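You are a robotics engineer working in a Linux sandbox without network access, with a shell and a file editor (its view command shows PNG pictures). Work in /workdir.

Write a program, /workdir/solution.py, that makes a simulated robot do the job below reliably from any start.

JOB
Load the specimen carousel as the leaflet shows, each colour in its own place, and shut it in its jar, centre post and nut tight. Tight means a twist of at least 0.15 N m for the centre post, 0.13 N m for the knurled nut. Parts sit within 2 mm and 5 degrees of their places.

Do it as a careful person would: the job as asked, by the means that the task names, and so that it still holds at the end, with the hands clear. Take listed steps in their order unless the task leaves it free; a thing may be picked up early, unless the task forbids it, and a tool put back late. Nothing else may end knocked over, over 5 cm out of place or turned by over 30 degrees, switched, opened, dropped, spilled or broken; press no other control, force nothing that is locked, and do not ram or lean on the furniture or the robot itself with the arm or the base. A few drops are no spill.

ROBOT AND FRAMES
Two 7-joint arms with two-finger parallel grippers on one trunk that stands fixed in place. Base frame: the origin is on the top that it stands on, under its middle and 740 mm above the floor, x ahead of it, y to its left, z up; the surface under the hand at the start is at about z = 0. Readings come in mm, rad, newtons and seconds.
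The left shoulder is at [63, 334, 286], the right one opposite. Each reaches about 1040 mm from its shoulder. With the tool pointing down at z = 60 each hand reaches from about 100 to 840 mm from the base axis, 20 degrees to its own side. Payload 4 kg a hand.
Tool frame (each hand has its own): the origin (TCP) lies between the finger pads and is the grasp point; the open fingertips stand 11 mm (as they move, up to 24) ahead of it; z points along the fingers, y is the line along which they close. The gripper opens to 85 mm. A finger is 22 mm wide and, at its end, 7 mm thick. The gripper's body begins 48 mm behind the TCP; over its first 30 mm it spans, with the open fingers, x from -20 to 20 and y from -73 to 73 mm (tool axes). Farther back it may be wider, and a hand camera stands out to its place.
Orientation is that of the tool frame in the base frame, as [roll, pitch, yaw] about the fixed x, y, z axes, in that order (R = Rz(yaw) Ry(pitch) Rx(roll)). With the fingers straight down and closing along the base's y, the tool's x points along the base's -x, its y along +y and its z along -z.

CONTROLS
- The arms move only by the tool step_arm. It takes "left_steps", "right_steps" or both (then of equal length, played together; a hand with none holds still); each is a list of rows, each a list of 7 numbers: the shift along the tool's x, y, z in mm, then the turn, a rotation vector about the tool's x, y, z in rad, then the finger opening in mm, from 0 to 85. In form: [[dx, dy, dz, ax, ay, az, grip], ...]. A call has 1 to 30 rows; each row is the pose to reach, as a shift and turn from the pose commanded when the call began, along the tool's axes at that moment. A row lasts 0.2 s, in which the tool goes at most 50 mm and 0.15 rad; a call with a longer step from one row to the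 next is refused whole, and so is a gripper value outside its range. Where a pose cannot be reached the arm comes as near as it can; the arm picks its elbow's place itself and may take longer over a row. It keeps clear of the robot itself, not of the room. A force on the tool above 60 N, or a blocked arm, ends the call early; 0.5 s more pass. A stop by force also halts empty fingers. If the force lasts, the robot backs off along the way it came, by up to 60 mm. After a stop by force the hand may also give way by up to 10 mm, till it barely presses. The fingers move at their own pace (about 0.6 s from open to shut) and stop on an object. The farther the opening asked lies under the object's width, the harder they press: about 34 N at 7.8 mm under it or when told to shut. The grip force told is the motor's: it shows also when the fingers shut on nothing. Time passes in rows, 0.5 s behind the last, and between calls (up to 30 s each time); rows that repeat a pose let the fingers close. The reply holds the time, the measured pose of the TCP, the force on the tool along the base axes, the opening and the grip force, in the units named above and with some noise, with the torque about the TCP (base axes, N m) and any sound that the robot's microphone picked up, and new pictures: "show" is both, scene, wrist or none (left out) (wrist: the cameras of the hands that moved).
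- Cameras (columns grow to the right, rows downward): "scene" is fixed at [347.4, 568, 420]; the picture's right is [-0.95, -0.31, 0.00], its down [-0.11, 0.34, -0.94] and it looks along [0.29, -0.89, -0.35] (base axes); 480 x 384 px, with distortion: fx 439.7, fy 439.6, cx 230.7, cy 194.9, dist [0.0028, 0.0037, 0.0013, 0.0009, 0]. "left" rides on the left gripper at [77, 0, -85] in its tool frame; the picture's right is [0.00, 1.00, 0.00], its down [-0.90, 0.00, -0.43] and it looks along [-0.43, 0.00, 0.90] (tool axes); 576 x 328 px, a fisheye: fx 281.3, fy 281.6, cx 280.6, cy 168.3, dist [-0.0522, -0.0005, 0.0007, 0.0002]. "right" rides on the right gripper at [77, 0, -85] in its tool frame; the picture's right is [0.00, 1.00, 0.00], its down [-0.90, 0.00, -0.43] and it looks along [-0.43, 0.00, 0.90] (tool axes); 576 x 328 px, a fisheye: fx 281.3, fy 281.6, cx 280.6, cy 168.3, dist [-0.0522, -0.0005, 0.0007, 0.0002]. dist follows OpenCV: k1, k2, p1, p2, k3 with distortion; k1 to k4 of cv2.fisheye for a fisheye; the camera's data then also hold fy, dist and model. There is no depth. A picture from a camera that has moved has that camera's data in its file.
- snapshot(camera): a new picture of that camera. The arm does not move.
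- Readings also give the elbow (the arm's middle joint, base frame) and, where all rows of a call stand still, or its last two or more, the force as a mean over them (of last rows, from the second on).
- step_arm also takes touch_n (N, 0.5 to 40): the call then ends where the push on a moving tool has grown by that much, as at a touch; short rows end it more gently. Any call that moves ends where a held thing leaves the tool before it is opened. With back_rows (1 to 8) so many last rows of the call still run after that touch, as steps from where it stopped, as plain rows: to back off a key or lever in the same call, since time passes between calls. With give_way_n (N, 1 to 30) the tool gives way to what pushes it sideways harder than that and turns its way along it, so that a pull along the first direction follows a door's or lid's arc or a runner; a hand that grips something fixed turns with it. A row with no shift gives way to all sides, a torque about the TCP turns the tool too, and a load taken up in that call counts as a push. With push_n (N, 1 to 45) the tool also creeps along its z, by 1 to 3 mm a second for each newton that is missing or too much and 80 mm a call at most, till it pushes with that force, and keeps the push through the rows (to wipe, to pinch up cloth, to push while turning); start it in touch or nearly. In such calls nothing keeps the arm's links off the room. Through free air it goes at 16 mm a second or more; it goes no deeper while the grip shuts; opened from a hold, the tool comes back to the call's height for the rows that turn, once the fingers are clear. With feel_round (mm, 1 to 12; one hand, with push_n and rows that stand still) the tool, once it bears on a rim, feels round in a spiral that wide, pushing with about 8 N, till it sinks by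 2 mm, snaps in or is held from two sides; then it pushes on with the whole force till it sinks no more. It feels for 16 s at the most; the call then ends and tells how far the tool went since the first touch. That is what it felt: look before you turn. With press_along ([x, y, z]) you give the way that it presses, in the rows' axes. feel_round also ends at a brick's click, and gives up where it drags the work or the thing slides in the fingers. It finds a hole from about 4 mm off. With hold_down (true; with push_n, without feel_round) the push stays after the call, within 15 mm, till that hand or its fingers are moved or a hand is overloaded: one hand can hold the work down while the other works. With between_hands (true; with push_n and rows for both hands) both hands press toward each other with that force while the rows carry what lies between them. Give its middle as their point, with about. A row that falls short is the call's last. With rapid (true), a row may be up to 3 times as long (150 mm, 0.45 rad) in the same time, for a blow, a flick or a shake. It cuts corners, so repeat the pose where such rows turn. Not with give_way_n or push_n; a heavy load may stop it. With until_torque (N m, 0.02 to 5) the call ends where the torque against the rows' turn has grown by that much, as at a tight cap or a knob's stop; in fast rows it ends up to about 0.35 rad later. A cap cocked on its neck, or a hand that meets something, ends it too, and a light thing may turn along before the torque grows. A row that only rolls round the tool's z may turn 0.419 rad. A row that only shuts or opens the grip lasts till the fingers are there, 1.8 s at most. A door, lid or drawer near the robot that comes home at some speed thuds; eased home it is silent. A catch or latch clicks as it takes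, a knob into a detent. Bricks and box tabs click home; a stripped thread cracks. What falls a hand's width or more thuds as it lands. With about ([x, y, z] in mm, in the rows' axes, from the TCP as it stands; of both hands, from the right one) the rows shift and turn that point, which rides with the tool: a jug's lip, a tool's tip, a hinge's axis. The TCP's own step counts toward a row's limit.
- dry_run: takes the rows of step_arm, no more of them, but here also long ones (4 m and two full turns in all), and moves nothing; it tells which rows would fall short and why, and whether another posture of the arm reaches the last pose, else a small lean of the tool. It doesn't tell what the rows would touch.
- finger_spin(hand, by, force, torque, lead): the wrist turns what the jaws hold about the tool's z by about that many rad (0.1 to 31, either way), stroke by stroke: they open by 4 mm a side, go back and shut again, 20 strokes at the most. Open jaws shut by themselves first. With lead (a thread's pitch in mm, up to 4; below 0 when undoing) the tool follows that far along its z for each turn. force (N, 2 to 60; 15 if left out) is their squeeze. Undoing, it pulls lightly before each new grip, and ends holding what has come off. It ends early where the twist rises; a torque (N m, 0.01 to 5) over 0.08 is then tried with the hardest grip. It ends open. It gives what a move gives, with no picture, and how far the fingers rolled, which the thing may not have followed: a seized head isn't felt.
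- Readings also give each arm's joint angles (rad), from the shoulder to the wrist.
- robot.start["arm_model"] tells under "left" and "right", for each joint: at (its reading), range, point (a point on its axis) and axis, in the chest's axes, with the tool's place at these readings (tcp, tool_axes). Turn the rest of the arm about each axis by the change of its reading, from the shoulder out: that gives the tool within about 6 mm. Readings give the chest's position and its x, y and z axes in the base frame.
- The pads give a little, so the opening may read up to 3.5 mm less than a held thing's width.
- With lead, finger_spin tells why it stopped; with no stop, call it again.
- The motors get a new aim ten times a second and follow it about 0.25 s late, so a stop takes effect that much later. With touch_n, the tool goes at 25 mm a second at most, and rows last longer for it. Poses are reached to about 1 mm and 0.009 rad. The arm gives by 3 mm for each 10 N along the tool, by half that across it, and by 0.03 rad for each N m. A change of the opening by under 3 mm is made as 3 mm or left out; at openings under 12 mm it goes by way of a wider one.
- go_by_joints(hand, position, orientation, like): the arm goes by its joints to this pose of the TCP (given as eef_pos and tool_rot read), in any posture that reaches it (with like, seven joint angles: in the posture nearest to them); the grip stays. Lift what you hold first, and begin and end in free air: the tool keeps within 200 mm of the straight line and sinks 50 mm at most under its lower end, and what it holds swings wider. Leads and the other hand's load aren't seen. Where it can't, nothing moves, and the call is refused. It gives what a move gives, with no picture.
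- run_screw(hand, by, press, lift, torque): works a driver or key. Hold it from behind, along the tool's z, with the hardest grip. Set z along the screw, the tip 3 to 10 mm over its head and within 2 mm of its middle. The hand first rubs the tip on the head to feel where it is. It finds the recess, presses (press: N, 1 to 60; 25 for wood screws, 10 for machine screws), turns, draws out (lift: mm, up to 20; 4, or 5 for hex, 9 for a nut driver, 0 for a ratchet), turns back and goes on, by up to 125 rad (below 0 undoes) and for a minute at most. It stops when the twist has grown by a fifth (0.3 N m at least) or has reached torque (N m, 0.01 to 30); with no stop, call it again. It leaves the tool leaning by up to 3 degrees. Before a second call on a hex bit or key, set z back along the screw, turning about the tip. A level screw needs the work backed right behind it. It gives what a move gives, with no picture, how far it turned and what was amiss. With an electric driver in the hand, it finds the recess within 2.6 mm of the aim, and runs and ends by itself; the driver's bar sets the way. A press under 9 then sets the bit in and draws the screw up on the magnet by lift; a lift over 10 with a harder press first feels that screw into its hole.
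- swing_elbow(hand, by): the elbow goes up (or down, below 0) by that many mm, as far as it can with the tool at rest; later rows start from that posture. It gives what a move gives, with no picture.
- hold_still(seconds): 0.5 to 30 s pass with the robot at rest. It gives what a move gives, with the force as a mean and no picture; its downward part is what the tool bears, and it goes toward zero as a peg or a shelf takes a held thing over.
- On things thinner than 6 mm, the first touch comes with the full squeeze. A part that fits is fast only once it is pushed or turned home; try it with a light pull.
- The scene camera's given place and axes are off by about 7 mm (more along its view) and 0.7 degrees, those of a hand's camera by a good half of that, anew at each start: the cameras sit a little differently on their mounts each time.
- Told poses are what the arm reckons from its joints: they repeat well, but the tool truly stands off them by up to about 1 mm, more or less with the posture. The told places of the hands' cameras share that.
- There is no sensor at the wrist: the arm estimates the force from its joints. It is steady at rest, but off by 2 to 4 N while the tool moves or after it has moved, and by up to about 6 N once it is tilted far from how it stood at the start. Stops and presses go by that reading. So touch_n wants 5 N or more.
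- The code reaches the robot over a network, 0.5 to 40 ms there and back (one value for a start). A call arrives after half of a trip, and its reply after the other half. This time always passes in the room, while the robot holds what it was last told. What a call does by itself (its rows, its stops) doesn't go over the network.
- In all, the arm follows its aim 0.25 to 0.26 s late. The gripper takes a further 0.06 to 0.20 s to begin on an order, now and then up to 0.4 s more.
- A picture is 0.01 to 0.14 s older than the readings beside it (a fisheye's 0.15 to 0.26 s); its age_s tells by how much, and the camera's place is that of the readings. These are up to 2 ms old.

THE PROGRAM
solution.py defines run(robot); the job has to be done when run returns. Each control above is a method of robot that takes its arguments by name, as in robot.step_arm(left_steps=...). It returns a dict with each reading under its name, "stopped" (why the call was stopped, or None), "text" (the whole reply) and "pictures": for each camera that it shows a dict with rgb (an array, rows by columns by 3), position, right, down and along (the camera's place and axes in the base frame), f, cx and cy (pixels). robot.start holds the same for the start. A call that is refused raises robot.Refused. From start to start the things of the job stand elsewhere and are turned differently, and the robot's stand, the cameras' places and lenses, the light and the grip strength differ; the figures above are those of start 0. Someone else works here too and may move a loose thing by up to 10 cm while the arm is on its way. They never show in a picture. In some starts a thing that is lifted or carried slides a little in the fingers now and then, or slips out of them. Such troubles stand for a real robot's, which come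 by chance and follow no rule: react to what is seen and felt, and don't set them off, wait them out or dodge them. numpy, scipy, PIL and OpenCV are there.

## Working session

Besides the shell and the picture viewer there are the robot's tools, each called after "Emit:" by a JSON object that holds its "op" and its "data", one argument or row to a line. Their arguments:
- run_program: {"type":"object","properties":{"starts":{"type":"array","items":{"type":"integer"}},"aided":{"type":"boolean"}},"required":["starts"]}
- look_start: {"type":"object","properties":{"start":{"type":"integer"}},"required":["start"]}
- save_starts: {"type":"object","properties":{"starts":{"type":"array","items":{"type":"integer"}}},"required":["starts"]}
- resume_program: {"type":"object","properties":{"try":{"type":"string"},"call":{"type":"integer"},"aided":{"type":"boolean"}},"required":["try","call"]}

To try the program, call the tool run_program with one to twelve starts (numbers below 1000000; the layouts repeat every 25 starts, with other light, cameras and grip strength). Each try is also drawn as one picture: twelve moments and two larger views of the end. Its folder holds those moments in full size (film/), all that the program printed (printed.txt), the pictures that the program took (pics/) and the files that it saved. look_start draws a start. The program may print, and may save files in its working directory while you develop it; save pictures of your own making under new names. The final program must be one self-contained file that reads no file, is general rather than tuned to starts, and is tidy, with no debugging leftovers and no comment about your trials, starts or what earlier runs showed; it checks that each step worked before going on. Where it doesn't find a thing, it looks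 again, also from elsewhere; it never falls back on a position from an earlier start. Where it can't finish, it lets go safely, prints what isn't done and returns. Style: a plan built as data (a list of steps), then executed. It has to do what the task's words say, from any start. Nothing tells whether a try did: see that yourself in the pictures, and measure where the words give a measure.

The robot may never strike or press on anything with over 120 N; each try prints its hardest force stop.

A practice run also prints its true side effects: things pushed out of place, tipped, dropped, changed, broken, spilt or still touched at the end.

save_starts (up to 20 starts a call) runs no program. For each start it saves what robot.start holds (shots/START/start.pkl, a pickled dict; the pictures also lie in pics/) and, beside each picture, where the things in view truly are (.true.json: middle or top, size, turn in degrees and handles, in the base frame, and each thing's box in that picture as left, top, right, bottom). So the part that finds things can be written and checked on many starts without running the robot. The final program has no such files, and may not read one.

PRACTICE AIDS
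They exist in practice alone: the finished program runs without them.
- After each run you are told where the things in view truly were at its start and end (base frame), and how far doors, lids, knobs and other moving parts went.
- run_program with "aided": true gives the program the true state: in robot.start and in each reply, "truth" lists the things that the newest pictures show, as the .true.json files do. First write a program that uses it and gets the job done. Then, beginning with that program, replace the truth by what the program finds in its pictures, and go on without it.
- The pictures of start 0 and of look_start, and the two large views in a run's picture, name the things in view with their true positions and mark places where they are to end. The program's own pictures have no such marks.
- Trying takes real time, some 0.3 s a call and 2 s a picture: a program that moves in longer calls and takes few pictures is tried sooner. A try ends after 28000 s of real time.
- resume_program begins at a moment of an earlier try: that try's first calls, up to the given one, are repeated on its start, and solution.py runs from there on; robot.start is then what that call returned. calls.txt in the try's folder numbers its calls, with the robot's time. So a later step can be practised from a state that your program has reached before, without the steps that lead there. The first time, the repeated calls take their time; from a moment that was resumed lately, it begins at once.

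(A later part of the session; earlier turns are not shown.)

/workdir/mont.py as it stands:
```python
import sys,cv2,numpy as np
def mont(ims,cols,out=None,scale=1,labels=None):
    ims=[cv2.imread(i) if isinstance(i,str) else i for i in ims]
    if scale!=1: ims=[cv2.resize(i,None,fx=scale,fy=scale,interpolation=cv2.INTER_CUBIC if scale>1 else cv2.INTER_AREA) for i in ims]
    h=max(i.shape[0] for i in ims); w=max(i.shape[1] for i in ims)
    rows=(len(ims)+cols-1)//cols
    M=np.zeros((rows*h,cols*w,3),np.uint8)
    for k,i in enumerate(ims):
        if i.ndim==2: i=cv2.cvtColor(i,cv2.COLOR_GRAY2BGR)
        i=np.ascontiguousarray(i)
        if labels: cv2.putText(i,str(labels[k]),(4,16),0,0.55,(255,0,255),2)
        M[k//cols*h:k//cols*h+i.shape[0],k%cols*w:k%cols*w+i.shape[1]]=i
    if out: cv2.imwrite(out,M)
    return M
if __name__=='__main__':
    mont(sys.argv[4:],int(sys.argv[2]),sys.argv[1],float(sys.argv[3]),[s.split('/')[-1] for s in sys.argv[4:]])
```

```bash
cd /workdir; cat src/g_hand.py
```

```text
# ---------------------------------------------------------------- looking, taking and putting down

LOOK_GAP = 45           # the hand looks at a part from this far off before it takes it
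CAMERA_TILT = 0.445     # with this tilt the camera looks straight down
BERTH = 12              # by this much the hand passes over things
CLEAR, FAINT = 0.55, 0.35       # the merits of a sighting that is trusted at once, and at last
LOOKOUTS = [np.array([x, y]) for x in (400, 580, 760, 940) for y in (-600, -360, -120, 120)]


def lookouts(near):
    """The place itself, and then places ever farther off."""
    return [near[:2], *sorted(LOOKOUTS, key=lambda place: np.linalg.norm(place - near[:2]))]


class Hand:
    """The working arm with its camera, and the part that it holds."""

    def __init__(self, robot, bench):
        self.arm, self.bench = Arm(robot, "right"), bench
        self.camera = Camera(robot.start["pictures"]["right"], self.arm.pose)
        self.held, self.hold, self.held_width = None, None, 0

    # -------- moving

    def points_at(self, stance, openings):
        load = [moved(self.hold, part_points(self.held.shape))] if self.held else []
        return moved(tool_pose(stance), np.concatenate([hand_points(round(opening)) for opening in openings] + load))

    def clear_height(self, stance, openings):
        """The least height of the stance at which the hand, with what it holds, passes over the things there."""
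        points = self.points_at(stance, openings)
        return stance[2] + BERTH + (self.bench.level_at(points, BERTH, self.held) - points[:, 2]).max()

    def crowding(self, stance, opening, part, *further):
        """How hard the things round the part hem the hand in at the stance and above it; infinite if it can't go there."""
        stances = [stance, raised(stance, LOOK_GAP), raised(stance, 15), *further]
        if not all(self.arm.reaches(stance) for stance in stances):
            return np.inf
        points = np.concatenate([moved(tool_pose(stance), hand_points(round(opening))) for stance in stances])
        gaps, trespass = self.bench.gaps(points, part, self.held), self.bench.trespass(points)
        if min(gaps.min(), points[:, 2].min()) < 0.3 or trespass > 40:
            return np.inf
        low_elbow = max(50 - elbow_room(self.arm.highest_elbow(stance)), 0)
        return ((np.maximum(7 - gaps, 0) ** 2).sum() + trespass + low_elbow) / 10

    def route(self, goal, openings):
        """Corners that lead to over the goal. A held part goes no higher than it has to, so that it can't fall far."""
        start = self.arm.stance
        line = [self.arm.within_reach(stance) for stance in [start, *between(start, goal, 20)]]
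        heights = np.array([self.clear_height(stance, openings) for stance in line])
        heights[0], heights[-1] = max(heights[0], start[2] + (20 if self.held else 0)), max(heights[-1], goal[2])
        if self.held:
            ramp = 10 * np.arange(len(line))
            heights = np.maximum.accumulate(np.maximum.accumulate((heights - ramp)[::-1])[::-1] + ramp)
            return [raised(stance, height - stance[2]) for stance, height in zip(line, heights)]
        return [raised(end, max(heights.max(), 85) - end[2]) for end in (start, goal)]

    def travel(self, *ending, grip=None):
        """Go over the things on the way and through the last corners; return the view from there."""
        grip = None if self.held else grip
        corners = [*self.route(ending[0], {self.arm.width, grip or self.arm.width}), *ending]
        return self.go(along(self.arm.stance, corners, 25 if self.held else 40), grip)

    def go(self, stances, grip=None):
        """Go through the stances and return the view from the last."""
        stances = [self.arm.within_reach(stance) for stance in stances]
        arrived = self.arm.sweep(stances + stances[-1:], grip, show="wrist")
        self.check_grip()
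        self.arm.true_up()
        if not arrived or np.linalg.norm(self.arm.pose[:3, 3] - stances[-1][:3]) > 15:
            raise Trouble(f"the arm didn't get where it was sent ({self.arm.stopped})")
        return View(self.camera, self.arm.reply["pictures"]["right"]["rgb"], self.arm.pose, self.arm.width)

    # -------- looking

    def lookout(self, spot):
        """The stance at which the camera looks straight down from that spot, or from as near to it as is safe."""
        stance = self.arm.within_reach(stance_with(self.camera.mount[:3, 3], spot, 0, CAMERA_TILT))
        while self.bench.trespass(self.points_at(stance, [OPEN])) > 0:
            stance = self.arm.within_reach(displaced(stance, -10 * LEAFLET_SIDE))
        return raised(stance, max(self.clear_height(stance, [SHUT, OPEN]) - stance[2], 0))

    def look_at(self, place, height):
        """Two views, side by side, from this height over the place."""
        first = self.travel(self.lookout(np.array([place[0], place[1] - height / 4, height])), grip=15)
        return [first, self.travel(self.lookout(first.eye[:3, 3] + (0, height / 2, 0)))]

    def close_sightings(self, part, place, height, examined):
        """Look at the place, and then from close by at whatever seems to be the part and wasn't examined before."""
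        for merit, pose in self.bench.sightings(part, self.look_at(place, height), place, 200)[:6]:
            spot = spot_under(part.shape, pose)
            log("seems", part.name, "%.2f" % merit, spot, "%.2f" % pose[2, 2])  # dev
            if merit > 0.25 and all(np.linalg.norm((spot - other)[:2]) > 15 for other in examined):
                examined.append(spot)
                yield from self.bench.sightings(part, self.look_at(spot, spot[2] + part.shape.top + 165), spot, 30)[:1]

    def search(self, part):
        """Look for a part, first where it was seen last. The longer that takes, the less clearly it has to show."""
        near = self.bench.base.pose[:3, 3] if part.last_seen is None else part.last_seen
        best, best_pose = 0, None
        for height, examined in ((250, part.leads[2:]), (210, [])):
            for count, place in enumerate(lookouts(near)):
                for merit, pose in self.close_sightings(part, place, height, examined):
                    log("close", "%.2f" % merit, spot_under(part.shape, pose).round(), "%.2f" % pose[2, 2])  # dev
                    if merit > best:
                        best, best_pose = merit, pose
                    if best > CLEAR:
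                        break
                if best > max(CLEAR - 0.04 * count, FAINT):
                    part.pose = best_pose
                    part.leads.append(spot_under(part.shape, best_pose))
                    return
        raise DeadEnd(f"the {part.name} is nowhere to be seen")

    def find_lost(self):
        for part in self.bench.parts:
            if part.pose is None:
                self.search(part)

    def measure(self, part, view):
        """Measure a part that rests close by; tell whether it is there."""
        pose, share = fit_resting([view], part.shape, part.pose, 6, 0.2)
        if part.kind == "plate":
            pose = pose @ pose_of(0, turn((key_hole_bearing([view], pose[:3, 3])[0] - yaw_of(pose)) * UP))
            pose, share = settle(lambda at, reach: plate_traces([view], at, reach), pose, (2, 2, 0, 0, 0, 0.05), (2, 1.5))
        match = coat_match([view], part.shape, part.paint, pose)
        log("measure", part.name, "shift", pose[:3, 3] - part.pose[:3, 3], "share %.2f paint %.2f" % (share, match))  # dev
        if share > 0.42 and match > 0.3:
            part.pose = pose
        return part.pose is pose

    def doubt(self, part):
        """Stop relying on where the part was; if that was in the rack, the rack may have been moved."""
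        if part.racked:
            self.bench.follow_rack(self.look_at(self.bench.rack.pose[:3, 3], 300))
        else:
            part.lose()

    # -------- taking

    def drawbacks(self, part, stance):
        """What speaks against a grasp: that it has failed, or that the plate's key hole can't be seen and turned home."""
        cost = REGRIP * sum(np.abs(stance - miss)[3:].max() < 0.25 for miss in part.misses)
        if part.kind == "plate":
            from_key, base = stance[3] - yaw_of(part.pose), self.bench.base.pose
            swing = wrapped(yaw_of(base) + from_key - self.arm.bearing(base[:3, 3]))
            cost += 1.5 * (1 - np.cos(from_key)) + (0.3 * abs(swing) if abs(swing) < 2.1 else REGRIP)
        return cost

    def best_grasp(self, part, limit=np.inf):
        """The stance at which the part is best taken, its width there and the opening; None if there is none."""
        bearing, options = self.arm.bearing(part.pose[:3, 3]), []
        for stances, cost, width in (standing_grasps if is_upright(part.pose) else fallen_grasps)(part.shape, part.pose, bearing):
            cost += work_left(part.shape, np.linalg.inv(tool_pose(stances[0])) @ part.pose)
            options += [(cost + 0.5 * abs(stance[3] - bearing) + self.drawbacks(part, stance) + price, (stance, width, width + spare))
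                        for stance in stances for spare, price in ((12, 0), (6, 1))]

        def crowding(choice):
            grasp, _, opening = choice
            return self.crowding(grasp, opening, part, *(backed_off(grasp, gap) for gap in (15, 30, LOOK_GAP)))

        return cheapest(options, crowding, limit)

    def make_room(self, part):
        """Move the loose part that keeps the fingers from this one; tell whether there was one."""
        for other in self.bench.loose_by(part)[:2]:
            pose, other.pose = other.pose, None
            freed = self.best_grasp(part)
            other.pose = pose
            if freed and self.best_grasp(other):
                self.take(other)
                self.set_aside(shunned=part.pose[:3, 3])
                return True
        return False

    def take(self, part):
        """Look at the part from close by and grip it. If it doesn't show there, it is sought; if found there again, taken."""
        doubted = None
        for _ in range(6):
            self.find_lost()
            expected, choice = part.pose, self.best_grasp(part)
            if choice is None and self.make_room(part):
                continue
            if choice is None:
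                part.lose()
                raise Trouble(f"there is no room to take the {part.name}")
            grasp, width, opening = choice
            log("grasp", part.name, grasp, "width %.1f opening %.1f" % (width, opening))  # dev
            view = self.travel(backed_off(grasp, LOOK_GAP), grip=opening)
            if self.measure(part, view) or (doubted is not None and distance(doubted, expected) < 3):
                motion = part.pose @ np.linalg.inv(expected)
                if distance(part.pose, expected) < 4 and abs(yaw_of(motion)) < 0.25:
                    return self.grip(part, self.arm.stance_of(motion @ tool_pose(grasp)), width, view)
            else:
                self.doubt(part)
            doubted = expected
        raise Trouble(f"the {part.name} doesn't stay where it is seen")

    def grip(self, part, grasp, width, view):
        """Go down to the grasp and shut the fingers. If something is in their way, a neighbour may have been moved."""
        opening = self.arm.grip
        self.arm.move(backed_off(grasp, LOOK_GAP - 10), grasp, stride=5, touch_n=8)
        arrived = np.linalg.norm(self.arm.pose[:3, 3] - grasp[:3]) < 3
        if arrived:
            self.arm.jaws(SHUT)
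        for other in () if arrived else self.bench.loose_by(part):
            if not self.measure(other, view):
                other.lose()
        if not (arrived and (width - 3.5 if is_upright(part.pose) else 4) < self.arm.width < width + 2):
            part.misses.append(grasp)
            self.arm.jaws(opening)
            self.doubt(part)
            raise Trouble(f"the fingers didn't get hold of the {part.name}")
        self.held, self.hold, self.held_width = part, np.linalg.inv(self.arm.pose) @ part.pose, self.arm.width
        self.hold[1, 3], part.leads = (np.linalg.inv(tool_pose(grasp)) @ part.pose)[1, 3], []

    def check_grip(self):
        part = self.held
        if part and (self.arm.width < self.held_width / 2 or "left the tool" in (self.arm.stopped or "")):
            part.pose, self.held = self.arm.pose @ self.hold, None
            part.lose()
            raise Trouble(f"the {part.name} slipped out of the fingers")

    def check_hold(self, view):
        """Measure how the held part sits in the fingers, and whether it has slid; tell whether it shows there."""
        shape, axes, expected = self.held.shape, view.tool[:3, :3], view.tool @ self.hold
        tracer = shape_tracer([view], shape)
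        guess = best_shift([view], shape, expected, grid(3, 0.5, axes[:, 0], 0.2 * axes[:, 1]))[0]
        pose, share = settle(tracer, guess, (2, 0.5, 0, 0, 0, 0), (1.5, 1.25), axes)
        guess = best_shift([view], shape, expected, grid(6, 0.5, axes[:, 0], axes[:, 2]))[0]
        slid, slid_share = settle(tracer, guess, (2, 0.5, 2, 0, 0.1, 0), (3, 1.5, 1.25), axes)
        log("hold", self.held.name, self.hold[:3, 3], "shift", (pose - expected)[:3, 3] @ axes, "%.2f" % share, "free", (slid - expected)[:3, 3] @ axes,  # dev
            np.degrees(Rotation.from_matrix(slid[:3, :3] @ expected[:3, :3].T).as_rotvec() @ axes), "%.2f" % slid_share)  # dev
        if slid_share > share + 0.15:
            pose, share = slid, slid_share
        if self.held.kind == "plate":
            pose = settle(lambda at, reach: plate_traces([view], at, reach), pose, (0, 0, 0, 0, 0, 0.06), (6, 3, 1.5))[0]
            log("yaw in hand %.1f" % np.degrees(yaw_of(pose @ np.linalg.inv(expected))))  # dev
        if share > 0.35:
            self.hold = np.linalg.inv(view.tool) @ pose
        return share > 0.35

    # -------- putting down

    def placing(self, pose, heading):
        """The stance at which the held part is upright at the pose. The plate's key decides the heading."""
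        tilt = np.arctan2(self.hold[0, 2], -self.hold[2, 2])
        if self.held.kind == "plate":
            bearing = self.arm.bearing(pose[:3, 3])
            heading = bearing + wrapped(yaw_of(pose) - yaw_of(tool_pose([0, 0, 0, bearing, tilt]) @ self.hold))
        return stance_with(self.hold[:3, 3], pose[:3, 3], heading, tilt)

    def release_crowding(self, stance):
        return self.crowding(stance, self.held_width + 8.5, self.held, raised(stance, 30))

    def best_heading(self, pose):
        """The heading at which the held part is best put at the pose; None if there is no room."""
        return cheapest([(0.5 * abs(swing), self.arm.bearing(pose[:3, 3]) + swing) for swing in SWINGS],
                        lambda heading: self.release_crowding(self.placing(pose, heading)))

    def lower(self, goal, entry):
        """Bring the held part down till it touches, slowly from entry mm above goal on."""
        aimed = displaced(goal, (self.arm.aim - self.arm.pose)[:3, 3] * (1, 1, 0))
        corners = slack_taken_up(raised(aimed, entry + 2))
        self.arm.play(along(self.arm.stance, corners, 5) + between(corners[-1], raised(aimed, -6), 2.5), touch_n=9)
        self.check_grip()
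        log("lower", self.held.name, self.arm.pose[:3, 3] - goal[:3], "comp", aimed[:2] - goal[:2])  # dev

    def insert(self, goal, entry, highest):
        """Lower the held part to goal; if it stops short, press it, and then feel for the way in. Tell whether it went in."""
        self.lower(goal, entry)
        for feeling in (False, True):
            if self.arm.pose[2, 3] - goal[2] > 2.5:
                self.arm.press(10, feeling)
                self.check_grip()
                log("felt" if feeling else "pressed", self.arm.pose[:3, 3] - goal[:3])  # dev
        return -3 < self.arm.pose[2, 3] - goal[2] < highest

    def let_go(self):
        """Open the fingers a little and rise; return the view from there."""
        self.held = None
        self.arm.jaws(self.held_width + 8.5)
        return self.go(between(self.arm.stance, raised(self.arm.stance, LOOK_GAP), 15))

    def best_release(self, shunned):
        """The stance at which the held part is best put down to be taken again, and the lean at which it then rests."""
        part, here = self.held, self.arm.pose[:3, 3]
        middle, options = moved(self.hold, part.shape.middle * UP), []
        ways = [way for way in releases(part.shape, self.hold) if way[0] < np.inf]
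        for spot in self.bench.bare_spots(part, 18) or self.bench.bare_spots(part, 3):
            bearing = self.arm.bearing(spot)
            above = np.r_[spot + (part.shape.top + 2 * LOOK_GAP) * UP, bearing, 0]
            overreach = REGRIP * (not self.arm.reaches(above)) + np.linalg.norm(self.arm.within_reach(above) - above) / 5
            nearness = max(part.shape.radius + 110 - np.linalg.norm(spot - shunned), 0)
            cost = np.linalg.norm(spot - here) / 50 + overreach + nearness / 2
            options += [(cost + price + 0.5 * abs(swing), (spot, bearing + swing, price, *way))
                        for price, *way in ways for swing in SWINGS[::2]]

        def stance_for(choice):
            spot, heading, _, _, tilt, height = choice
            return stance_with(middle, spot + height * UP, heading, tilt)

        def hindrance(choice):
            spot, _, price, rest, _, _ = choice
            cost = self.release_crowding(stance_for(choice))
            if rest and cost < np.inf:
                trial = resting(part.shape, spot, rest, heading_of(tool_pose(stance_for(choice)) @ self.hold))
                cost += 4 * (self.best_grasp(replace(part, pose=trial, misses=[]), price - 2) is None)
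            return cost

        choice = cheapest(options, hindrance)
        if choice is None:
            raise Trouble(f"there is no room to put the {part.name} down")
        return stance_for(choice), choice[3]

    def set_aside(self, shunned=np.inf):
        """Put the held part down on the bare top, well away from the shunned spot if there is one."""
        part, (stance, rest) = self.held, self.best_release(shunned)
        log("aside", part.name, stance, "rest %.2f" % rest)  # dev
        self.travel(raised(stance, 22))
        self.lower(stance, 4)
        pose = self.arm.pose @ self.hold
        part.pose, part.misses = pose_of(moved(pose, part.shape.middle * UP) * (1, 1, 0), turn(yaw_of(pose) * UP)), []
        if rest:
            part.lose()
        self.let_go()
```

```bash
cd /workdir; cat src/h_job.py src/i_plan.py; cat choose.py
```

```text
# ---------------------------------------------------------------- the steps of the job

PARKING = (250, 380, 330)
ELBOW_UP = (0.4, 0.0, 0.0, 1.8, 0.0, 0.9, -0.4)
SURVEY = np.array([(440, -170, 450), (520, -40, 300), (660, -360, 380), (880, -400, 320)])

# how far above its seat, or above the start of its thread, a part may first touch
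ENTRY = {"plate": 35, "post": 7, "mount": 7, "collar": 9, "stub": 8, "lid": 30, "nut": 5}


@dataclass(frozen=True)
class Thread:
    pitch: float
    length: float       # from where it catches down to the seat
    tight: float        # the twist that the job asks for, in N m


class Job:
    def __init__(self, robot, parts):
        self.robot, self.bench = robot, Bench(parts)
        self.hand = Hand(robot, self.bench)
        self.arm = self.hand.arm

    @property
    def plate_is_on(self):
        return self.bench.of_kind("plate")[0].seated

    # -------- getting ready

    def park_idle_hand(self):
        idle = Arm(self.robot, "left")
        if not idle.move(np.r_[PARKING, idle.stance[3:]]):
            raise Trouble("the left hand didn't get out of the way")

    def survey(self):
        """Find the base, calibrate the camera on it, and find every part."""
        hand, bench, middle = self.hand, self.bench, SURVEY.mean(0)
        self.arm.move(raised(self.arm.stance, 400 - self.arm.stance[2]))
        self.arm.go_by_joints(hand.lookout(SURVEY[0]), ELBOW_UP)
        views = [hand.go(between(self.arm.stance, hand.lookout(spot), 40), OPEN) for spot in SURVEY]
        centre, clarity = find_seal(views, middle, 350)
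        log("seal", centre, clarity)  # dev
        if clarity < 0.3:
            centre = self.search_base(middle)
        hand.camera.grey = bench_colour(views, centre)
        close = [hand.travel(np.r_[centre[:2], 100, heading, 0], grip=OPEN) for heading in (-1.4, 0, 1.4)]
        views = [View(hand.camera, view.rgb, view.tool, view.opening) for view in views]
        centre, share = calibrate(views + close, centre)
        log("calibrated", centre, share, hand.camera.mount[:3, 3], hand.camera.grey)  # dev
        if share < 0.5:
            raise Trouble("the base's red ring doesn't show clearly")
        bench.put_base(pose_of(centre, turn(key_pin_bearing(close, centre)[0] * UP)))
        bench.spot_all(views, middle)
        bench.note_ground()
        hand.find_lost()
        bench.put_rack()

    # -------- keeping track of the carousel

    def search_base(self, near):
        for place, height in zip([near[:2], *lookouts(near)], chain([280], repeat(450))):
            view = self.hand.travel(self.hand.lookout(np.r_[place, height]), grip=OPEN)
            centre, clarity = find_seal([view], view.eye[:3, 3], 250)
            if clarity > 0.3:
                return centre
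        raise Trouble("the base is nowhere to be seen")

    def measure_carousel(self, view):
        """Measure where the base stands, with the plate if that is on it; tell whether it is there."""
        hand, bench = self.hand, self.bench
        occluders = [(part.shape, part.pose) for part in bench.parts if part.seated and part.kind != "lid"]
        if hand.held and hand.held.kind != "lid":
            occluders.append((hand.held.shape, view.tool @ hand.hold))
        on_plate = [(shape, pose) for shape, pose in occluders if shape is not SHAPES["plate"]]

        def tracer(pose, reach):
            rim = plate_traces([view], pose, reach, on_plate, PLATE_SEAT) if self.plate_is_on else []
            return seal_traces([view], pose, reach, occluders) + rim

        expected = pose_of(bench.base.pose[:3, 3] * (1, 1, 0), bench.base.pose[:3, :3])
        pose, share = settle(tracer, expected, (3, 3, 0.5, 0, 0, 0.008 * self.plate_is_on), (6, 3, 1.5))
        log("carousel", pose[:3, 3], "%.1f" % np.degrees(yaw_of(pose)), "shift", (pose - bench.base.pose)[:3, 3], "share %.2f" % share)  # dev
        if share > 0.5:
            bench.put_base(pose)
        return share > 0.5

    def find_carousel_again(self):
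        hand, bench = self.hand, self.bench
        if hand.held and hand.held.kind in ("plate", "lid"):
            hand.set_aside()
        centre = self.search_base(bench.base.pose[:3, 3])
        bench.put_base(pose_of(centre, bench.base.pose[:3, :3]))
        views = hand.look_at(centre, 260)
        centre = settle(lambda pose, reach: seal_traces(views, pose, reach), bench.base.pose, (3, 3, 0, 0, 0, 0), (4, 2))[0][:3, 3]
        bearing = key_hole_bearing(views, centre + PLATE_SEAT * UP) if self.plate_is_on else key_pin_bearing(views, centre)
        bench.put_base(pose_of(centre, turn(bearing[0] * UP)))
        bench.note_ground()
        if not self.measure_carousel(views[-1]):
            raise Trouble("the carousel can't be made out")

    # -------- loading it

    def aim(self, part, heading):
        """Hold the part over its seat and look; return the stance at which it would sit there, or None if it can't."""
        hand, bench = self.hand, self.bench
        hover = raised(hand.placing(bench.place_of(part), heading), ENTRY[part.kind] + (20 if part.kind in ("post", "nut") else 16))
        if part.kind == "plate":
            hover = displaced(hover, polar(-20, hover[3]))      # so that the red ring shows beside it
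        view = hand.travel(*slack_taken_up(hover))
        if not (hand.check_hold(view) and is_ready(part.shape, hand.hold)):
            return hand.set_aside()
        if not self.measure_carousel(view):
            return self.find_carousel_again()
        place = bench.place_of(part)
        hole = hole_near(view, place[:3, 3]) if part.kind == "stub" else None
        log("hole", None if hole is None else hole - place[:3, 3])  # dev
        return hand.placing(place if hole is None else pose_of(hole), heading)

    def bring(self, part):
        """Get the part over its seat, held straight; return the stance at which it would sit there."""
        hand = self.hand
        for _ in range(8):
            if hand.held not in (None, part):
                hand.set_aside()
            if hand.held is None:
                hand.take(part)
            heading = hand.best_heading(self.bench.place_of(part)) if is_ready(part.shape, hand.hold) else None
            goal = hand.set_aside() if heading is None else self.aim(part, heading)
            if goal is not None:
                return goal
        raise Trouble(f"the {part.name} couldn't be brought over its place")

    def sits(self, part):
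        return part.pose is not None and is_upright(part.pose) and distance(part.pose, self.bench.place_of(part)) < 2.5

    def fit(self, part):
        """Put the part into its seat on the carousel, unless it already sits there, and see that it stays."""
        hand, bench = self.hand, self.bench
        if part.pose is None:
            hand.search(part)
        if not hand.held and self.sits(part):
            part.seated = True
            return self.find_carousel_again()
        if not hand.insert(self.bring(part), ENTRY[part.kind], 4.5):
            raise Trouble(f"the {part.name} didn't go in")
        part.pose = bench.place_of(part)
        part.pose, share = fit_resting([hand.let_go()], part.shape, part.pose, 4)
        log("left", part.name, (part.pose - bench.place_of(part))[:3, 3], "share %.2f" % share)  # dev
        if share < 0.35 or not self.sits(part):
            part.lose()
            self.find_carousel_again()
            raise Trouble(f"the {part.name} doesn't show in its place")
        part.seated, part.pose = True, bench.place_of(part)

    def tighten(self, thread):
        """Spin what is between the fingers till it resists; tell whether it ran down its thread and is tight."""
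        needed, rolled, force = 2 * np.pi * thread.length / thread.pitch, 0, 15
        for _ in range(6):
            rolled += self.arm.spin(18, force, 1.6 * thread.tight, thread.pitch)
            stop = self.arm.stopped or ""
            if "torque asked" in stop or number_after("at about", stop) > 1.15 * thread.tight:
                return rolled > 0.6 * needed
            if rolled > needed + 20:
                break
            force = 60 if stop else force
        return False

    def screw_on(self, part, thread):
        """Set the part on its thread and turn it till it is tight."""
        hand = self.hand
        if not hand.insert(raised(self.bring(part), thread.length), ENTRY[part.kind], 2.5):
            raise Trouble(f"the {part.name} didn't go onto its thread")
        if not self.tighten(thread):
            self.unscrew(thread)
            raise Trouble(f"the {part.name} didn't run down its thread")
        DEV.twist_test(self)  # dev
        part.seated, part.pose = True, self.bench.place_of(part)
        hand.let_go()

    def unscrew(self, thread):
        for _ in range(4):
            self.arm.spin(-20, 30, 1.0, thread.pitch)
            if self.arm.width < self.hand.held_width + 2:
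                return self.arm.jaws(SHUT)
        raise DeadEnd(f"the {self.hand.held.name} is stuck on its thread")

    # -------- after a mishap, and at the end

    def recover(self, afresh):
        """Get clear after a step went wrong; to begin afresh, put the part down and measure the carousel anew."""
        self.arm.move(self.arm.within_reach(raised(self.arm.stance, 30)), stride=15)
        self.hand.check_grip()
        if afresh and self.hand.held:
            self.hand.set_aside()
            self.find_carousel_again()

    def withdraw(self):
        hand = self.hand
        if hand.held and self.arm.width > hand.held_width + 2:
            hand.let_go()
        elif hand.held:
            hand.set_aside()
        hand.go(between(self.arm.stance, raised(self.arm.stance, 120), 40))
        self.arm.jaws(OPEN)


# ---------------------------------------------------------------- the plan

# The leaflet's places, in degrees from the key pin, anticlockwise as seen from above, in its order.
MOUNTS = {"black": 60, "red": 300, "green": 180}
STUBS = {"yellow": 36, "black": 72, "orange": 108, "blue": 144, "white": 180,
         "red": 216, "teal": 252, "pink": 288, "green": 324, "purple": 0}
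ATTEMPTS = 8


@dataclass
class Step:
    title: str
    action: callable
    arguments: tuple = ()


def seat_at(height, radius=0, degrees=0):
    return pose_of(polar(radius, np.radians(degrees), height))


def make_plan():
    def fitting(name, kind, paint, seat):
        return Step(f"put the {name} in its place", Job.fit, (Part(name, kind, paint, seat),))

    def screwing(name, kind, paint, seat, thread):
        return Step(f"screw the {name} tight", Job.screw_on, (Part(name, kind, paint, seat), thread))

    return [
        Step("move the left hand aside", Job.park_idle_hand),
        Step("find the parts", Job.survey),
        fitting("plate", "plate", "white", seat_at(PLATE_SEAT)),
        screwing("centre post", "post", "brass", seat_at(44), Thread(pitch=1.25, length=4.8, tight=0.15)),
        *(fitting(f"{paint} mount", "mount", paint, seat_at(24, 34, degrees)) for paint, degrees in MOUNTS.items()),
        *(fitting(f"{paint} mount's collar", "collar", "copper", seat_at(34, 34, degrees)) for paint, degrees in MOUNTS.items()),
        *(fitting(f"{paint} stub", "stub", paint, seat_at(PLATE_TOP, 66, degrees)) for paint, degrees in STUBS.items()),
        fitting("lid", "lid", "white", seat_at(16)),
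        screwing("knurled nut", "nut", "black", seat_at(82), Thread(pitch=1.0, length=7.1, tight=0.13)),
    ]


def carry_out(job, step):
    """Try the step till it works; tell whether it did."""
    for attempt in range(ATTEMPTS):
        log("=== STEP", step.title)  # dev
        try:
            if attempt:
                job.recover(afresh=attempt % 3 == 0)
            step.action(job, *step.arguments)
            return True
        except (Trouble, DeadEnd, job.robot.Refused) as trouble:
            print(f"{step.title}: {trouble}")
            log("TROUBLE", trouble)  # dev
            if isinstance(trouble, DeadEnd):
                break
    return False


def run(robot):
    robot = DEV.begin(robot)  # dev
    plan = make_plan()
    job = Job(robot, [step.arguments[0] for step in plan if step.arguments])
    plan = DEV.choose(job, plan)  # dev
    while plan and carry_out(job, plan[0]):
        plan.pop(0)
    carry_out(job, Step("take the hand away", Job.withdraw))
    print("Not done: " + "; ".join(step.title for step in plan) if plan else "The carousel is loaded and shut in its jar.")
    DEV.end()  # dev
VARIANT = 0
def arm_drops(s, job, names, seed):
    rng = np.random.default_rng(seed); real = s.robot; names = list(names)
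    class Dropper:
        def __getattr__(self, name): return getattr(real, name)
        def step_arm(self, **kw):
            h = job.hand; rows = kw.get("right_steps")
            if rows and h.held and h.held.name in names and len(rows) > 6 and "touch_n" not in kw and is_ready(h.held.shape, h.hold):
                names.remove(h.held.name); k = int(rng.integers(1, min(8, len(rows) - 3) if rng.random() < .6 else len(rows) - 3))
                if h.held.kind in ("plate", "lid"):
                    d = rng.uniform(135, 180); k = next(i for i, r in enumerate(rows) if np.linalg.norm((moved(h.arm.aim, r[:3]) - job.bench.base.pose[:3, 3])[:2]) < d + 25)
                for r in rows[k:k + 2]: r[6] = h.held_width + 7
                log("DROP", h.held.name, "row", k, "of", len(rows), moved(h.arm.aim, rows[k][:3]))
                r = dict(real.step_arm(**{**kw, "right_steps": rows[:k + 2]})); r["stopped"] = "the held thing left the tool"; return r
            return real.step_arm(**kw)
    s.robot = Dropper()
def wander(job):
    h, arm, b = job.hand, job.arm, job.bench; rng = np.random.default_rng(DEV.seed)
    n = 0
    while n < MOVES:
        spot = np.array([rng.uniform(330, 950), rng.uniform(-680, 150), 0])
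        if b.trespass(spot) > 0: continue
        if rng.random() < .3:
            log("LOOK", spot); h.look_at(spot, rng.choice([175, 210, 250])); n += 1
        else:
            for k in range(30):
                st = np.r_[spot + 25 * UP, arm.bearing(spot) + rng.choice(SWINGS), rng.choice([0, rng.choice(TILTS), .82])]
                if all(arm.reaches(x) for x in (st, raised(st, 45), backed_off(st, 45))): break
            else: continue
            top = raised(st, 45); top = raised(top, max(0, h.clear_height(top, [30]) - top[2]))
            if b.trespass(h.points_at(st, [30])) > 20: continue
            log("GOAL", top, "swing %.2f bend %.2f" % (top[3] - arm.bearing(top), arm.bend(top))); h.travel(top, grip=30); n += 1
        e = arm.reply["right_elbow"] - arm.shoulder
        log("POST sag %.0f room %.0f q5 %.2f err %.1f" % (arm.highest_elbow(arm.stance)[2] - e[2], elbow_room(e), arm.joints[5], distance(arm.aim, arm.pose)))
def choose(s, job, plan):
    if np.linalg.norm(np.array(LAYOUTS[s.layout]) - s.start["right_eef_pos"]) > 1: return plan
    of = lambda *kinds: [st for st in plan if not st.arguments or st.arguments[0].kind in kinds]
    rng = np.random.default_rng(s.layout + SEED); name = lambda kind, n: list(rng.choice([p.name for p in job.bench.of_kind(kind)], n, replace=False))
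    mode = MODES.get(s.layout)
    if mode == "stubs": arm_drops(s, job, name("stub", 5), s.layout + SEED); return of("plate", "stub")
    if mode == "parts": arm_drops(s, job, name("post", 1) + name("mount", 2) + name("collar", 2), s.layout + SEED); return of("plate", "post", "mount", "collar")
    if mode == "rings": arm_drops(s, job, name("mount", 3) + name("collar", 3), s.layout + SEED); return of("plate", "mount", "collar")
    if mode == "wide": arm_drops(s, job, ["plate", "lid"], s.layout + SEED); return of("plate", "lid")
    if mode == "wander": global ATTEMPTS; ATTEMPTS = 2; s.seed = s.layout + SEED; return plan[:2] + [Step("wander", wander)]
    if mode == "nut": arm_drops(s, job, ["centre post"] * 2 + ["knurled nut"] * 3, s.layout + SEED); return of("plate", "post", "lid", "nut")
    if mode == "top": arm_drops(s, job, ["plate", "lid", "knurled nut"], s.layout + SEED); return of("plate", "post", "lid", "nut")
    return plan
SEED = 200; MOVES = 70
MODES = {12: "nut", 13: "nut", 14: "nut", 15: "nut", 16: "top", 17: "stubs", 18: "stubs", 19: "stubs", 20: "rings", 21: "rings", 22: "parts", 24: "stubs"}
```

```bash
cd /workdir; cat tlib.py; cat t21.py; cat t6.py | head -60; cat inc.py; cat q2.py
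```

```text
import glob,json,pickle,sys,time,cv2,numpy as np
np.set_printoptions(precision=2,suppress=True,linewidth=200)
for f in sorted(glob.glob('/workdir/src/[a-y]_*.py')): exec(compile(open(f).read(),f,'exec'))
from mont import mont
def log(*a): print(*a)
NOM=pose_of([77,0,-85],np.array([[0,1,0],[-0.9026,0,-0.4305],[-0.4305,0,0.9026]]).T)
def pic(png):
    j=json.load(open(png[:-4]+'.json')); j['rgb']=cv2.imread(png)[...,::-1].copy(); return j
def toolof(j):
    return pose_of(j['position'],Rotation.from_matrix(np.column_stack([j[n] for n in('right','down','along')])).as_matrix())@np.linalg.inv(NOM)
def loadrun(d,openings):
    J=[pic(f) for f in sorted(glob.glob(d+'/pics/*_right.png'))[1:]]
    cam=Camera(J[0],toolof(J[0])); return cam,[View(cam,j['rgb'],toolof(j),w) for j,w in zip(J,openings)]
def truth(s):
    T={}
    for c in ['scene','left','right']:
        for t in json.load(open(f'/workdir/shots/{s%25}/pics/000_{c}.true.json'))['things']: T[tuple(t['centre'])]=t
    return list(T.values())
def draw(view,items,scale=3,box=None,mask=False,gain=1):
    im=np.clip(view.image[...,::-1]*140*gain,0,255).astype(np.uint8)
    if mask: im[cv2.morphologyEx(view.clear,cv2.MORPH_GRADIENT,np.ones((2,2)))>0]=(0,255,0)
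    P=[view.project(moved(p,outline_from(view,s,p)[0])) for s,p in items]
    if box is None: x0=y0=0
    else:
        c=P[0].mean(0) if box[0] is None else box[:2]; h=box[2]; x0,y0=int(c[0]-h),int(c[1]-h)
        im=cv2.warpAffine(im,np.float32([[1,0,-x0],[0,1,-y0]]),(2*h,2*h))
    im=cv2.resize(im,None,fx=scale,fy=scale,interpolation=cv2.INTER_CUBIC)
    for p in P:
        for u,v in p: cv2.circle(im,(int((u-x0+.5)*scale),int((v-y0+.5)*scale)),1 if scale>4 else 0,(255,0,255) if scale<5 else (255,255,0),-1)
    return im
def dataset(s):
    cam,V=loadrun(f'runs/009_start{s}',[85]*3+[44]*3+[85]*6+[30])
    b,sc=find_seal(V[:2],(560,-350),200); cam.grey=bench_colour(V[:2],b)
    for v in V: v.__dict__.pop('image',None)
    m0=cam.mount; b,ok=calibrate(V[:2]+V[6:9],b)
    for v in V: v.__dict__.pop('clear',None)
    return cam,V,b,sc,ok,np.linalg.inv(m0)@cam.mount
class Run:
    def __init__(s,d):
        s.d=d if '/' in d else '/workdir/runs/'+d; s.meta=pickle.load(open(s.d+'/meta.pkl','rb')); s.j0=pic(s.d+'/pics/000_right.png')
        import re; s.pics=[int(n) for n in re.findall(r"#(\d+) [^\n]*'show'",open(s.d+'/log.txt').read())]
        F=sorted(glob.glob(s.d+'/pics/*_right.png'),key=lambda f:int(f.split('/')[-1].split('_')[0]))[1:]; s.file=dict(zip(s.pics,F)); s.pics=[n for n in s.pics if n in s.meta]
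    def view(s,n):
        m=s.meta[n]; last=s.meta[max(s.meta)]; cam=Camera(s.j0,toolof(s.j0)); cam.mount,cam.grey=last['mount'],last['grey']
        return View(cam,cv2.imread(s.file[n])[...,::-1].copy(),pose_of(m['pos'],Rotation.from_euler('xyz',m['rot']).as_matrix()),m['width'])
    def held(s,n):
        m=s.meta[n]; return (SHAPES[m['parts'][m['held']][0]],s.view(n).tool@m['hold']) if m['held'] else None
    def show(s,n,scale=1,box=None,over=True):
        h=s.held(n); im=draw(s.view(n),[h] if h and over else [],scale,box); cv2.putText(im,s.d[-3:]+' #%d'%n,(4,14),0,.5,(255,0,255),1); return im
def sheet(ims,cols,out='v/m1.png'):
    ims=ims+[0*ims[0]]*(-len(ims)%cols); cv2.imwrite('/workdir/'+out,np.vstack([np.hstack(ims[i:i+cols]) for i in range(0,len(ims),cols)]))
from t6 import *
r=Run('018_start12'); ims=[]
for n in (307,309,317,318,322,329,332,300,265,237):
    if n not in r.pics: continue
    nxt=min(k for k in r.meta if k>n and (r.meta[k]['parts']['knurled nut'][2] is not None)); v=r.view(n)
    it=r.held(n) or (SHAPES['nut'],r.meta[nxt]['parts']['knurled nut'][2])
    c=v.project(moved(it[1],[[0,0,7]]))[0]
    im=draw(v,[],4,(c[0],c[1],40),gain=2.2); cv2.putText(im,'#%d %.2f'%(n,it[1][2,2]),(4,16),0,.6,(255,0,255),2); ims.append(im)
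sheet(ims,5)
from tlib import *
def rebuild(r,n):
    m=r.meta[n]; plan=make_plan(); parts=[s.arguments[0] for s in plan if s.arguments]; b=Bench(parts)
    for p in parts: k,pa,pose,seat=m['parts'][p.name]; p.pose=pose; p.seated=seat is not None
    b.base.pose,b.rack.pose=m['base'],m['rack']; b.ground=ConvexHull(m['ground'])
    class R: start=pickle.load(open('shots/%d/start.pkl'%(int(r.d.split('start')[-1])%25),'rb'))
    h=Hand(R,b); return b,h,{p.name:p for p in parts}
if __name__=='__main__':
    r6,r7=Run('015_start6'),Run('015_start7')
    print([n for n in r6.pics if 50<n<70],[n for n in r7.pics if n<90])
import sys,re
# context before each TROUBLE: python3 inc.py RUN [lines before] [lines after] [regex]
d=sys.argv[1]; nb=int(sys.argv[2]) if len(sys.argv)>2 else 6; na=int(sys.argv[3]) if len(sys.argv)>3 else 0; pat=sys.argv[4] if len(sys.argv)>4 else 'TROUBLE'
import subprocess
L=[re.sub(r' q\[.*?\]','',l) for l in subprocess.run(['python3','q2.py',d,'0','9999'],capture_output=True,text=True).stdout.split('\n')]
keep=sorted({j for i,l in enumerate(L) if re.search(pat,l) for j in range(max(i-nb,0),min(i+na+1,len(L)))})
print('--',d)
for j in keep: print(L[j][:135])
import sys,re
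d=sys.argv[1]; a,b=int(sys.argv[2]),int(sys.argv[3]); n=0; skip=sys.argv[4] if len(sys.argv)>4 else 'spot |seems'
import numpy as np
from scipy.spatial.transform import Rotation as R
for l in open(f'runs/{d}/log.txt'):
    l=re.sub(r'^\[\d+\] +','',l.rstrip()); m=re.match(r'#(\d+) (\S+) (\{.*?\}) t=(\S+) p=(\[.*?\]) rot=(\[.*?\]) F=(\[.*?\]) Tz=(\S+) w=(\S+) q=(\[.*?\]) ?(.*)',l)
    if m:
        n=int(m[1])
        if a<=n<=b:
            M=R.from_euler('xyz',eval(m[6])).as_matrix(); p=np.round(eval(m[5])).astype(int).tolist()
            print(f"#{n} {m[2]}{'*' if 'show' in m[3] else ''}{'T' if 'touch' in m[3] else ''} {p} h{np.arctan2(M[0,1],-M[1,1]):.2f} t{np.arctan2(M[2,0],-M[2,2]):.2f} w{m[9]} q{re.sub(r' +',' ',m[10])} {m[11][:70]}")
    elif a<=n<=b and not re.search(skip,l): print('  ',re.sub(r'array|np.float64| +(?= )','',l)[:150])
```

```bash
cd /workdir; grep -n -E "TROUBLE|DROP|measure|close |grasp|aside" runs/018_start19/log.txt | cut -c1-170 | tail -70
```

```text
519:[3798] close 0.36 [ 605. -398.   30.] 1.00
535:[3916] close 0.32 [ 551. -404.   30.] 0.68
539:[3941] close 0.25 [ 549. -450.   30.] 0.68
546:[3960] close 0.33 [ 573. -350.   30.] 0.68
552:[4036] close 0.26 [ 608. -315.   30.] 0.68
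556:[4055] close 0.40 [ 552. -300.   30.] -0.13
560:[4080] close 0.27 [596.  41.  -0.] -0.14
565:[4107] close 0.33 [ 567. -351.   30.] 1.00
567:[4107] grasp white stub [ 450.8  -333.81   26.78   -1.34    0.84] width 18.0 opening 30.0
571:[4140] measure white stub shift [-1.99  2.69  0.  ] share 0.60 paint 0.17
577:[4203] close 0.46 [ 456. -341.    0.] -0.12
584:[4232] close 0.35 [ 599. -396.   30.] 0.68
599:[4337] close 0.29 [ 526. -442.   30.] -0.12
603:[4356] close 0.33 [ 549. -406.   30.] -0.12
613:[4413] close 0.39 [ 516. -324.   30.] -0.14
617:[4435] close 0.45 [ 551. -300.   30.] -0.13
623:[4456] close 0.28 [574.  18.  -0.] -0.14
627:[4483] close 0.32 [609.  55.  -0.] -0.14
628:[4483] grasp white stub [ 449.92 -349.56   28.32    1.02    0.42] width 18.0 opening 24.0
632:[4526] measure white stub shift [-4.08 -3.52  0.  ] share 0.47 paint 0.37
633:[4527] grasp white stub [ 445.08 -352.17   28.17    0.93    0.31] width 18.0 opening 30.0
635:[4535] measure white stub shift [ 0.02 -0.07  0.  ] share 0.26 paint 0.33
646:[4619] close 0.32 [ 599. -396.   30.] 0.68
660:[4744] close 0.32 [ 549. -403.   30.] 0.68
664:[4765] close 0.24 [ 549. -449.   30.] -0.12
674:[4838] close 0.39 [ 552. -295.   15.] -0.12
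679:[4866] close 0.32 [ 566. -351.   30.] 1.00
685:[4893] close 0.26 [574.  18.  -0.] -0.14
691:[4975] close 0.42 [ 726. -121.    0.] 0.68
698:[5003] close 0.34 [ 713. -109.    0.] 0.68
700:[5004] grasp white stub [ 725.91 -121.28   26.79   -1.03    0.  ] width 18.0 opening 30.0
702:[5023] measure white stub shift [6.07 5.08 0.  ] share 0.27 paint 0.60
708:[5095] close 0.32 [922.  12.   0.] -0.10
712:[5123] close 0.31 [918.  25.   0.] -0.09
716:[5149] close 0.32 [913.  28.   0.] -0.09
720:[5175] close 0.23 [658.  84.  -0.] -0.14
724:[5198] close 0.29 [675.  -6.  -0.] -0.13
728:[5226] close 0.30 [ 576. -293.   15.] -0.12
734:[5293] close 0.14 [ 517. -420.   30.] 1.00
738:[5314] close 0.12 [ 704. -244.   -0.] 0.68
744:[5334] close 0.22 [664.  66.  -0.] -0.14
751:[5408] close 0.30 [ 732. -127.    0.] 0.68
756:[5426] close 0.12 [ 771. -280.   -0.] -0.12
762:[5447] close 0.18 [ 716. -104.   12.] 1.00
771:[5533] close 0.43 [1042. -166.   -0.] 0.68
779:[5566] close 0.35 [ 893. -241.    0.] -0.12
781:[5567] TROUBLE there is no room to take the white stub
793:[5666] close 0.31 [ 888. -266.   12.] 1.00
802:[5740] close 0.50 [1067. -165.   -0.] 0.68
817:[5820] close 0.30 [ 830. -210.   12.] 1.00
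823:[5851] close 0.37 [ 895. -293.    0.] 0.68
827:[5878] close 0.31 [ 861. -258.    0.] 0.69
831:[5921] close 0.30 [ 815. -522.   52.] -0.12
832:[5921] TROUBLE there is no room to take the white stub
844:[6049] close 0.31 [ 887. -297.    0.] -0.10
857:[6174] close 0.40 [1051. -157.   -0.] 0.68
875:[6323] close 0.39 [1053. -478.   -0.] 0.68
880:[6349] close 0.36 [ 930. -326.    0.] -0.12
886:[6457] close 0.28 [ 965. -231.   -0.] -0.12
890:[6502] close 0.13 [ 517. -420.   30.] 1.00
894:[6530] close 0.18 [ 686. -279.    0.] -0.12
903:[6637] close 0.43 [1004.  -40.   -0.] 0.68
907:[6668] close 0.42 [1003.  -44.   -0.] 0.68
912:[6669] TROUBLE there is no room to take the white stub
920:[6775] close 0.46 [1035. -139.    0.] 0.68
924:[6814] close 0.40 [1013.   92.    0.] 0.68
932:[6863] close 0.63 [1027.  -55.    0.] -0.12
933:[6863] TROUBLE there is no room to take the white stub
951:[7045] close 0.57 [1039.  -94.   -0.] 0.68
952:[7045] TROUBLE there is no room to take the white stub
```

```bash
cd /workdir; grep -n -E "STEP|TROUBLE|DROP|measure|close |grasp|aside" runs/018_start19/log.txt | cut -c1-130 | awk '/white stub/&&!f{f=1} f' | head -40; python3 q2.py 018_start19 0 9999 | grep -n -A3 "DROP white" | head
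```

```text
250:[1957] === STEP put the white stub in its place
251:[1958] grasp white stub [483.95 -58.96  37.96   0.58   0.  ] width 18.0 opening 30.0
253:[1968] measure white stub shift [-1.48 -1.99  0.  ] share 0.47 paint 1.00
256:[1980] DROP white stub row 20 of 24 [ 519.69 -417.42   89.27]
258:[2002] TROUBLE the white stub slipped out of the fingers
259:[2002] === STEP put the white stub in its place
266:[2058] close 0.40 [ 515. -463.   -0.] -0.13
271:[2082] close 0.64 [ 513. -467.    0.] -1.00
272:[2088] grasp white stub [ 508.67 -473.1    25.96    0.94    0.  ] width 18.0 opening 30.0
274:[2117] measure white stub shift [0.41 0.93 0.  ] share 0.53 paint 0.89
277:[2128] aside white stub [ 594.77 -527.11   25.82   -0.35    0.  ] rest 3.14
288:[2223] close 0.50 [ 601. -532.    0.] 0.69
296:[2244] close 0.33 [ 522. -434.   30.] -0.12
313:[2317] grasp white stub [ 596.17 -541.25   28.2     1.09    0.31] width 18.0 opening 30.0
315:[2347] measure white stub shift [-0.15  0.44  0.  ] share 0.52 paint 1.00
318:[2364] aside white stub [ 592.65 -526.34   28.2    -0.35    0.31] rest 0.82
319:[2398]   #152 step[14] {'show': 'wrist'} t=520.5 p=[592.4, -527.3, 50.6] rot=[3.141, -0.311, -0.349] F=[-1.9, 1.7, 0.2] Tz=-0.
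320:[2398] TROUBLE the white stub slipped out of the fingers
321:[2398] === STEP put the white stub in its place
328:[2468] close 0.73 [ 581. -560.   12.] 1.00
329:[2468] grasp white stub [ 580.51 -560.5    37.96    0.81    0.  ] width 18.0 opening 30.0
331:[2485] measure white stub shift [ 0.56 -2.46  0.  ] share 0.59 paint 1.00
342:[2518] TROUBLE the fingers didn't get hold of the white stub
343:[2518] === STEP put the white stub in its place
350:[2586] close 0.33 [ 549. -406.   30.] -0.12
354:[2609] close 0.78 [ 576. -569.   -0.] 0.68
355:[2610] grasp white stub [ 582.01 -558.53   30.51   -2.07    0.73] width 18.0 opening 30.0
359:[2646] measure white stub shift [0.86 0.39 0.  ] share 0.54 paint 1.00
364:[2683] aside white stub [ 446.57 -338.89   26.54   -1.08    0.73] rest 0.82
375:[2801] close 0.50 [ 451. -348.    0.] -1.00
382:[2827] close 0.34 [ 599. -395.   30.] 0.69
397:[2972] close 0.25 [ 730. -440.   52.] -0.12
401:[3006] close 0.26 [ 549. -450.   30.] 0.68
405:[3029] close 0.32 [ 543. -405.   30.] 1.00
409:[3029] grasp white stub [ 460.32 -348.22   28.16   -0.03   -0.31] width 18.0 opening 30.0
411:[3045] measure white stub shift [0.05 0.17 0.  ] share 0.83 paint 1.00
414:[3059] aside white stub [ 443.05 -332.39   22.76   -1.08    1.05] rest 1.69
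427:[3202] close 0.51 [ 453. -354.   -0.] 0.67
446:[3324] close 0.33 [ 551. -403.   30.] 0.68
452:[3349] close 0.29 [ 585. -455.   30.] -0.12
209:   DROP white stub row 20 of 24 [ 519.69 -417.42 89.27]
210-#124 step[24]* [520, -420, 84] h-0.18 t-0.00 w25.4/0 q[ 0.27 0.74 0.75 1.76 -0.63 0.9 0.57] 
211-   TROUBLE the white stub slipped out of the fingers
212-   === STEP put the white stub in its place
```

```bash
cd /workdir; for s in 17 24; do echo "== $s"; grep -n -E "TROUBLE|DROP|measure|close |grasp|aside" runs/018_start$s/log.txt | cut -c1-130 | tail -22; done
```

```text
== 17
1213:[8521] close 0.20 [1031. -502.    0.] -1.00
1220:[8548] close 0.27 [ 957. -357.    0.] -1.00
1228:[8601] close 0.22 [ 571. -344.   30.] -1.00
1242:[8653] close 0.24 [ 979. -554.    0.] -1.00
1246:[8667] close 0.24 [1023. -509.    0.] -1.00
1265:[8762] close 0.08 [712.   2.   0.] -1.00
1292:[8897] close 0.23 [1022.  -42.    0.] -1.00
1296:[8912] close 0.30 [972. 121.   0.] -1.00
1300:[8929] close 0.28 [1015.  -53.    0.] -1.00
1304:[8949] close 0.25 [908.  53.   0.] -1.00
1308:[8968] close 0.29 [927. 188.   0.] -1.00
1317:[9032] close 0.48 [ 612. -377.   30.] -1.00
1322:[9047] close 0.24 [ 572. -350.   30.] -1.00
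1326:[9061] close 0.26 [ 564. -409.   30.] -1.00
1330:[9074] close 0.16 [ 565. -447.   30.] -1.00
1339:[9120] close 0.22 [ 664. -507.   52.] -1.00
1348:[9179] close 0.25 [ 922. -321.    0.] -1.00
1354:[9183] grasp teal stub [ 618.54 -367.99   58.59    0.97   -0.31] width 18.0 opening 24.0
1356:[9208] measure teal stub shift [3.19 4.51 0.  ] share 0.68 paint 1.00
1357:[9209] grasp teal stub [ 620.47 -365.18   58.59    0.98   -0.31] width 18.0 opening 30.0
1359:[9217] measure teal stub shift [-0.34  0.05  0.  ] share 0.65 paint 1.00
1363:[9238] TROUBLE the fingers didn't get hold of the teal stub
== 24
961:[6914] close 0.25 [ 843. -693.    0.] -1.00
971:[7008] close 0.36 [ 972. -644.    0.] -1.00
982:[7098] close 0.14 [ 803. -508.   52.] -1.00
993:[7174] close 0.18 [ 570. -541.    0.] -1.00
997:[7196] close 0.19 [ 650. -486.   52.] -1.00
1001:[7215] close 0.17 [ 591. -562.    0.] -1.00
1010:[7277] close 0.18 [ 563. -432.   30.] -1.00
1016:[7279] TROUBLE there is no room to take the pink stub
1024:[7348] close 0.20 [1000. -535.    0.] -1.00
1028:[7369] close 0.31 [ 960. -576.    0.] -1.00
1038:[7429] close 0.20 [1017. -417.    0.] -1.00
1042:[7457] close 0.28 [ 843. -693.    0.] -1.00
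1052:[7532] close 0.36 [ 972. -644.    0.] -1.00
1063:[7614] close 0.23 [ 872. -260.    0.] -1.00
1067:[7658] close 0.12 [ 803. -506.   52.] -1.00
1077:[7724] close 0.10 [ 592. -558.    0.] -1.00
1081:[7745] close 0.20 [ 646. -496.   52.] -1.00
1086:[7772] close 0.15 [ 802. -530.   52.] -1.00
1090:[7797] close 0.23 [ 683. -447.   52.] -1.00
1097:[7861] close 0.25 [ 545. -437.   30.] -1.00
1101:[7879] close 0.13 [ 569. -429.   30.] -1.00
1106:[7881] TROUBLE there is no room to take the pink stub
```

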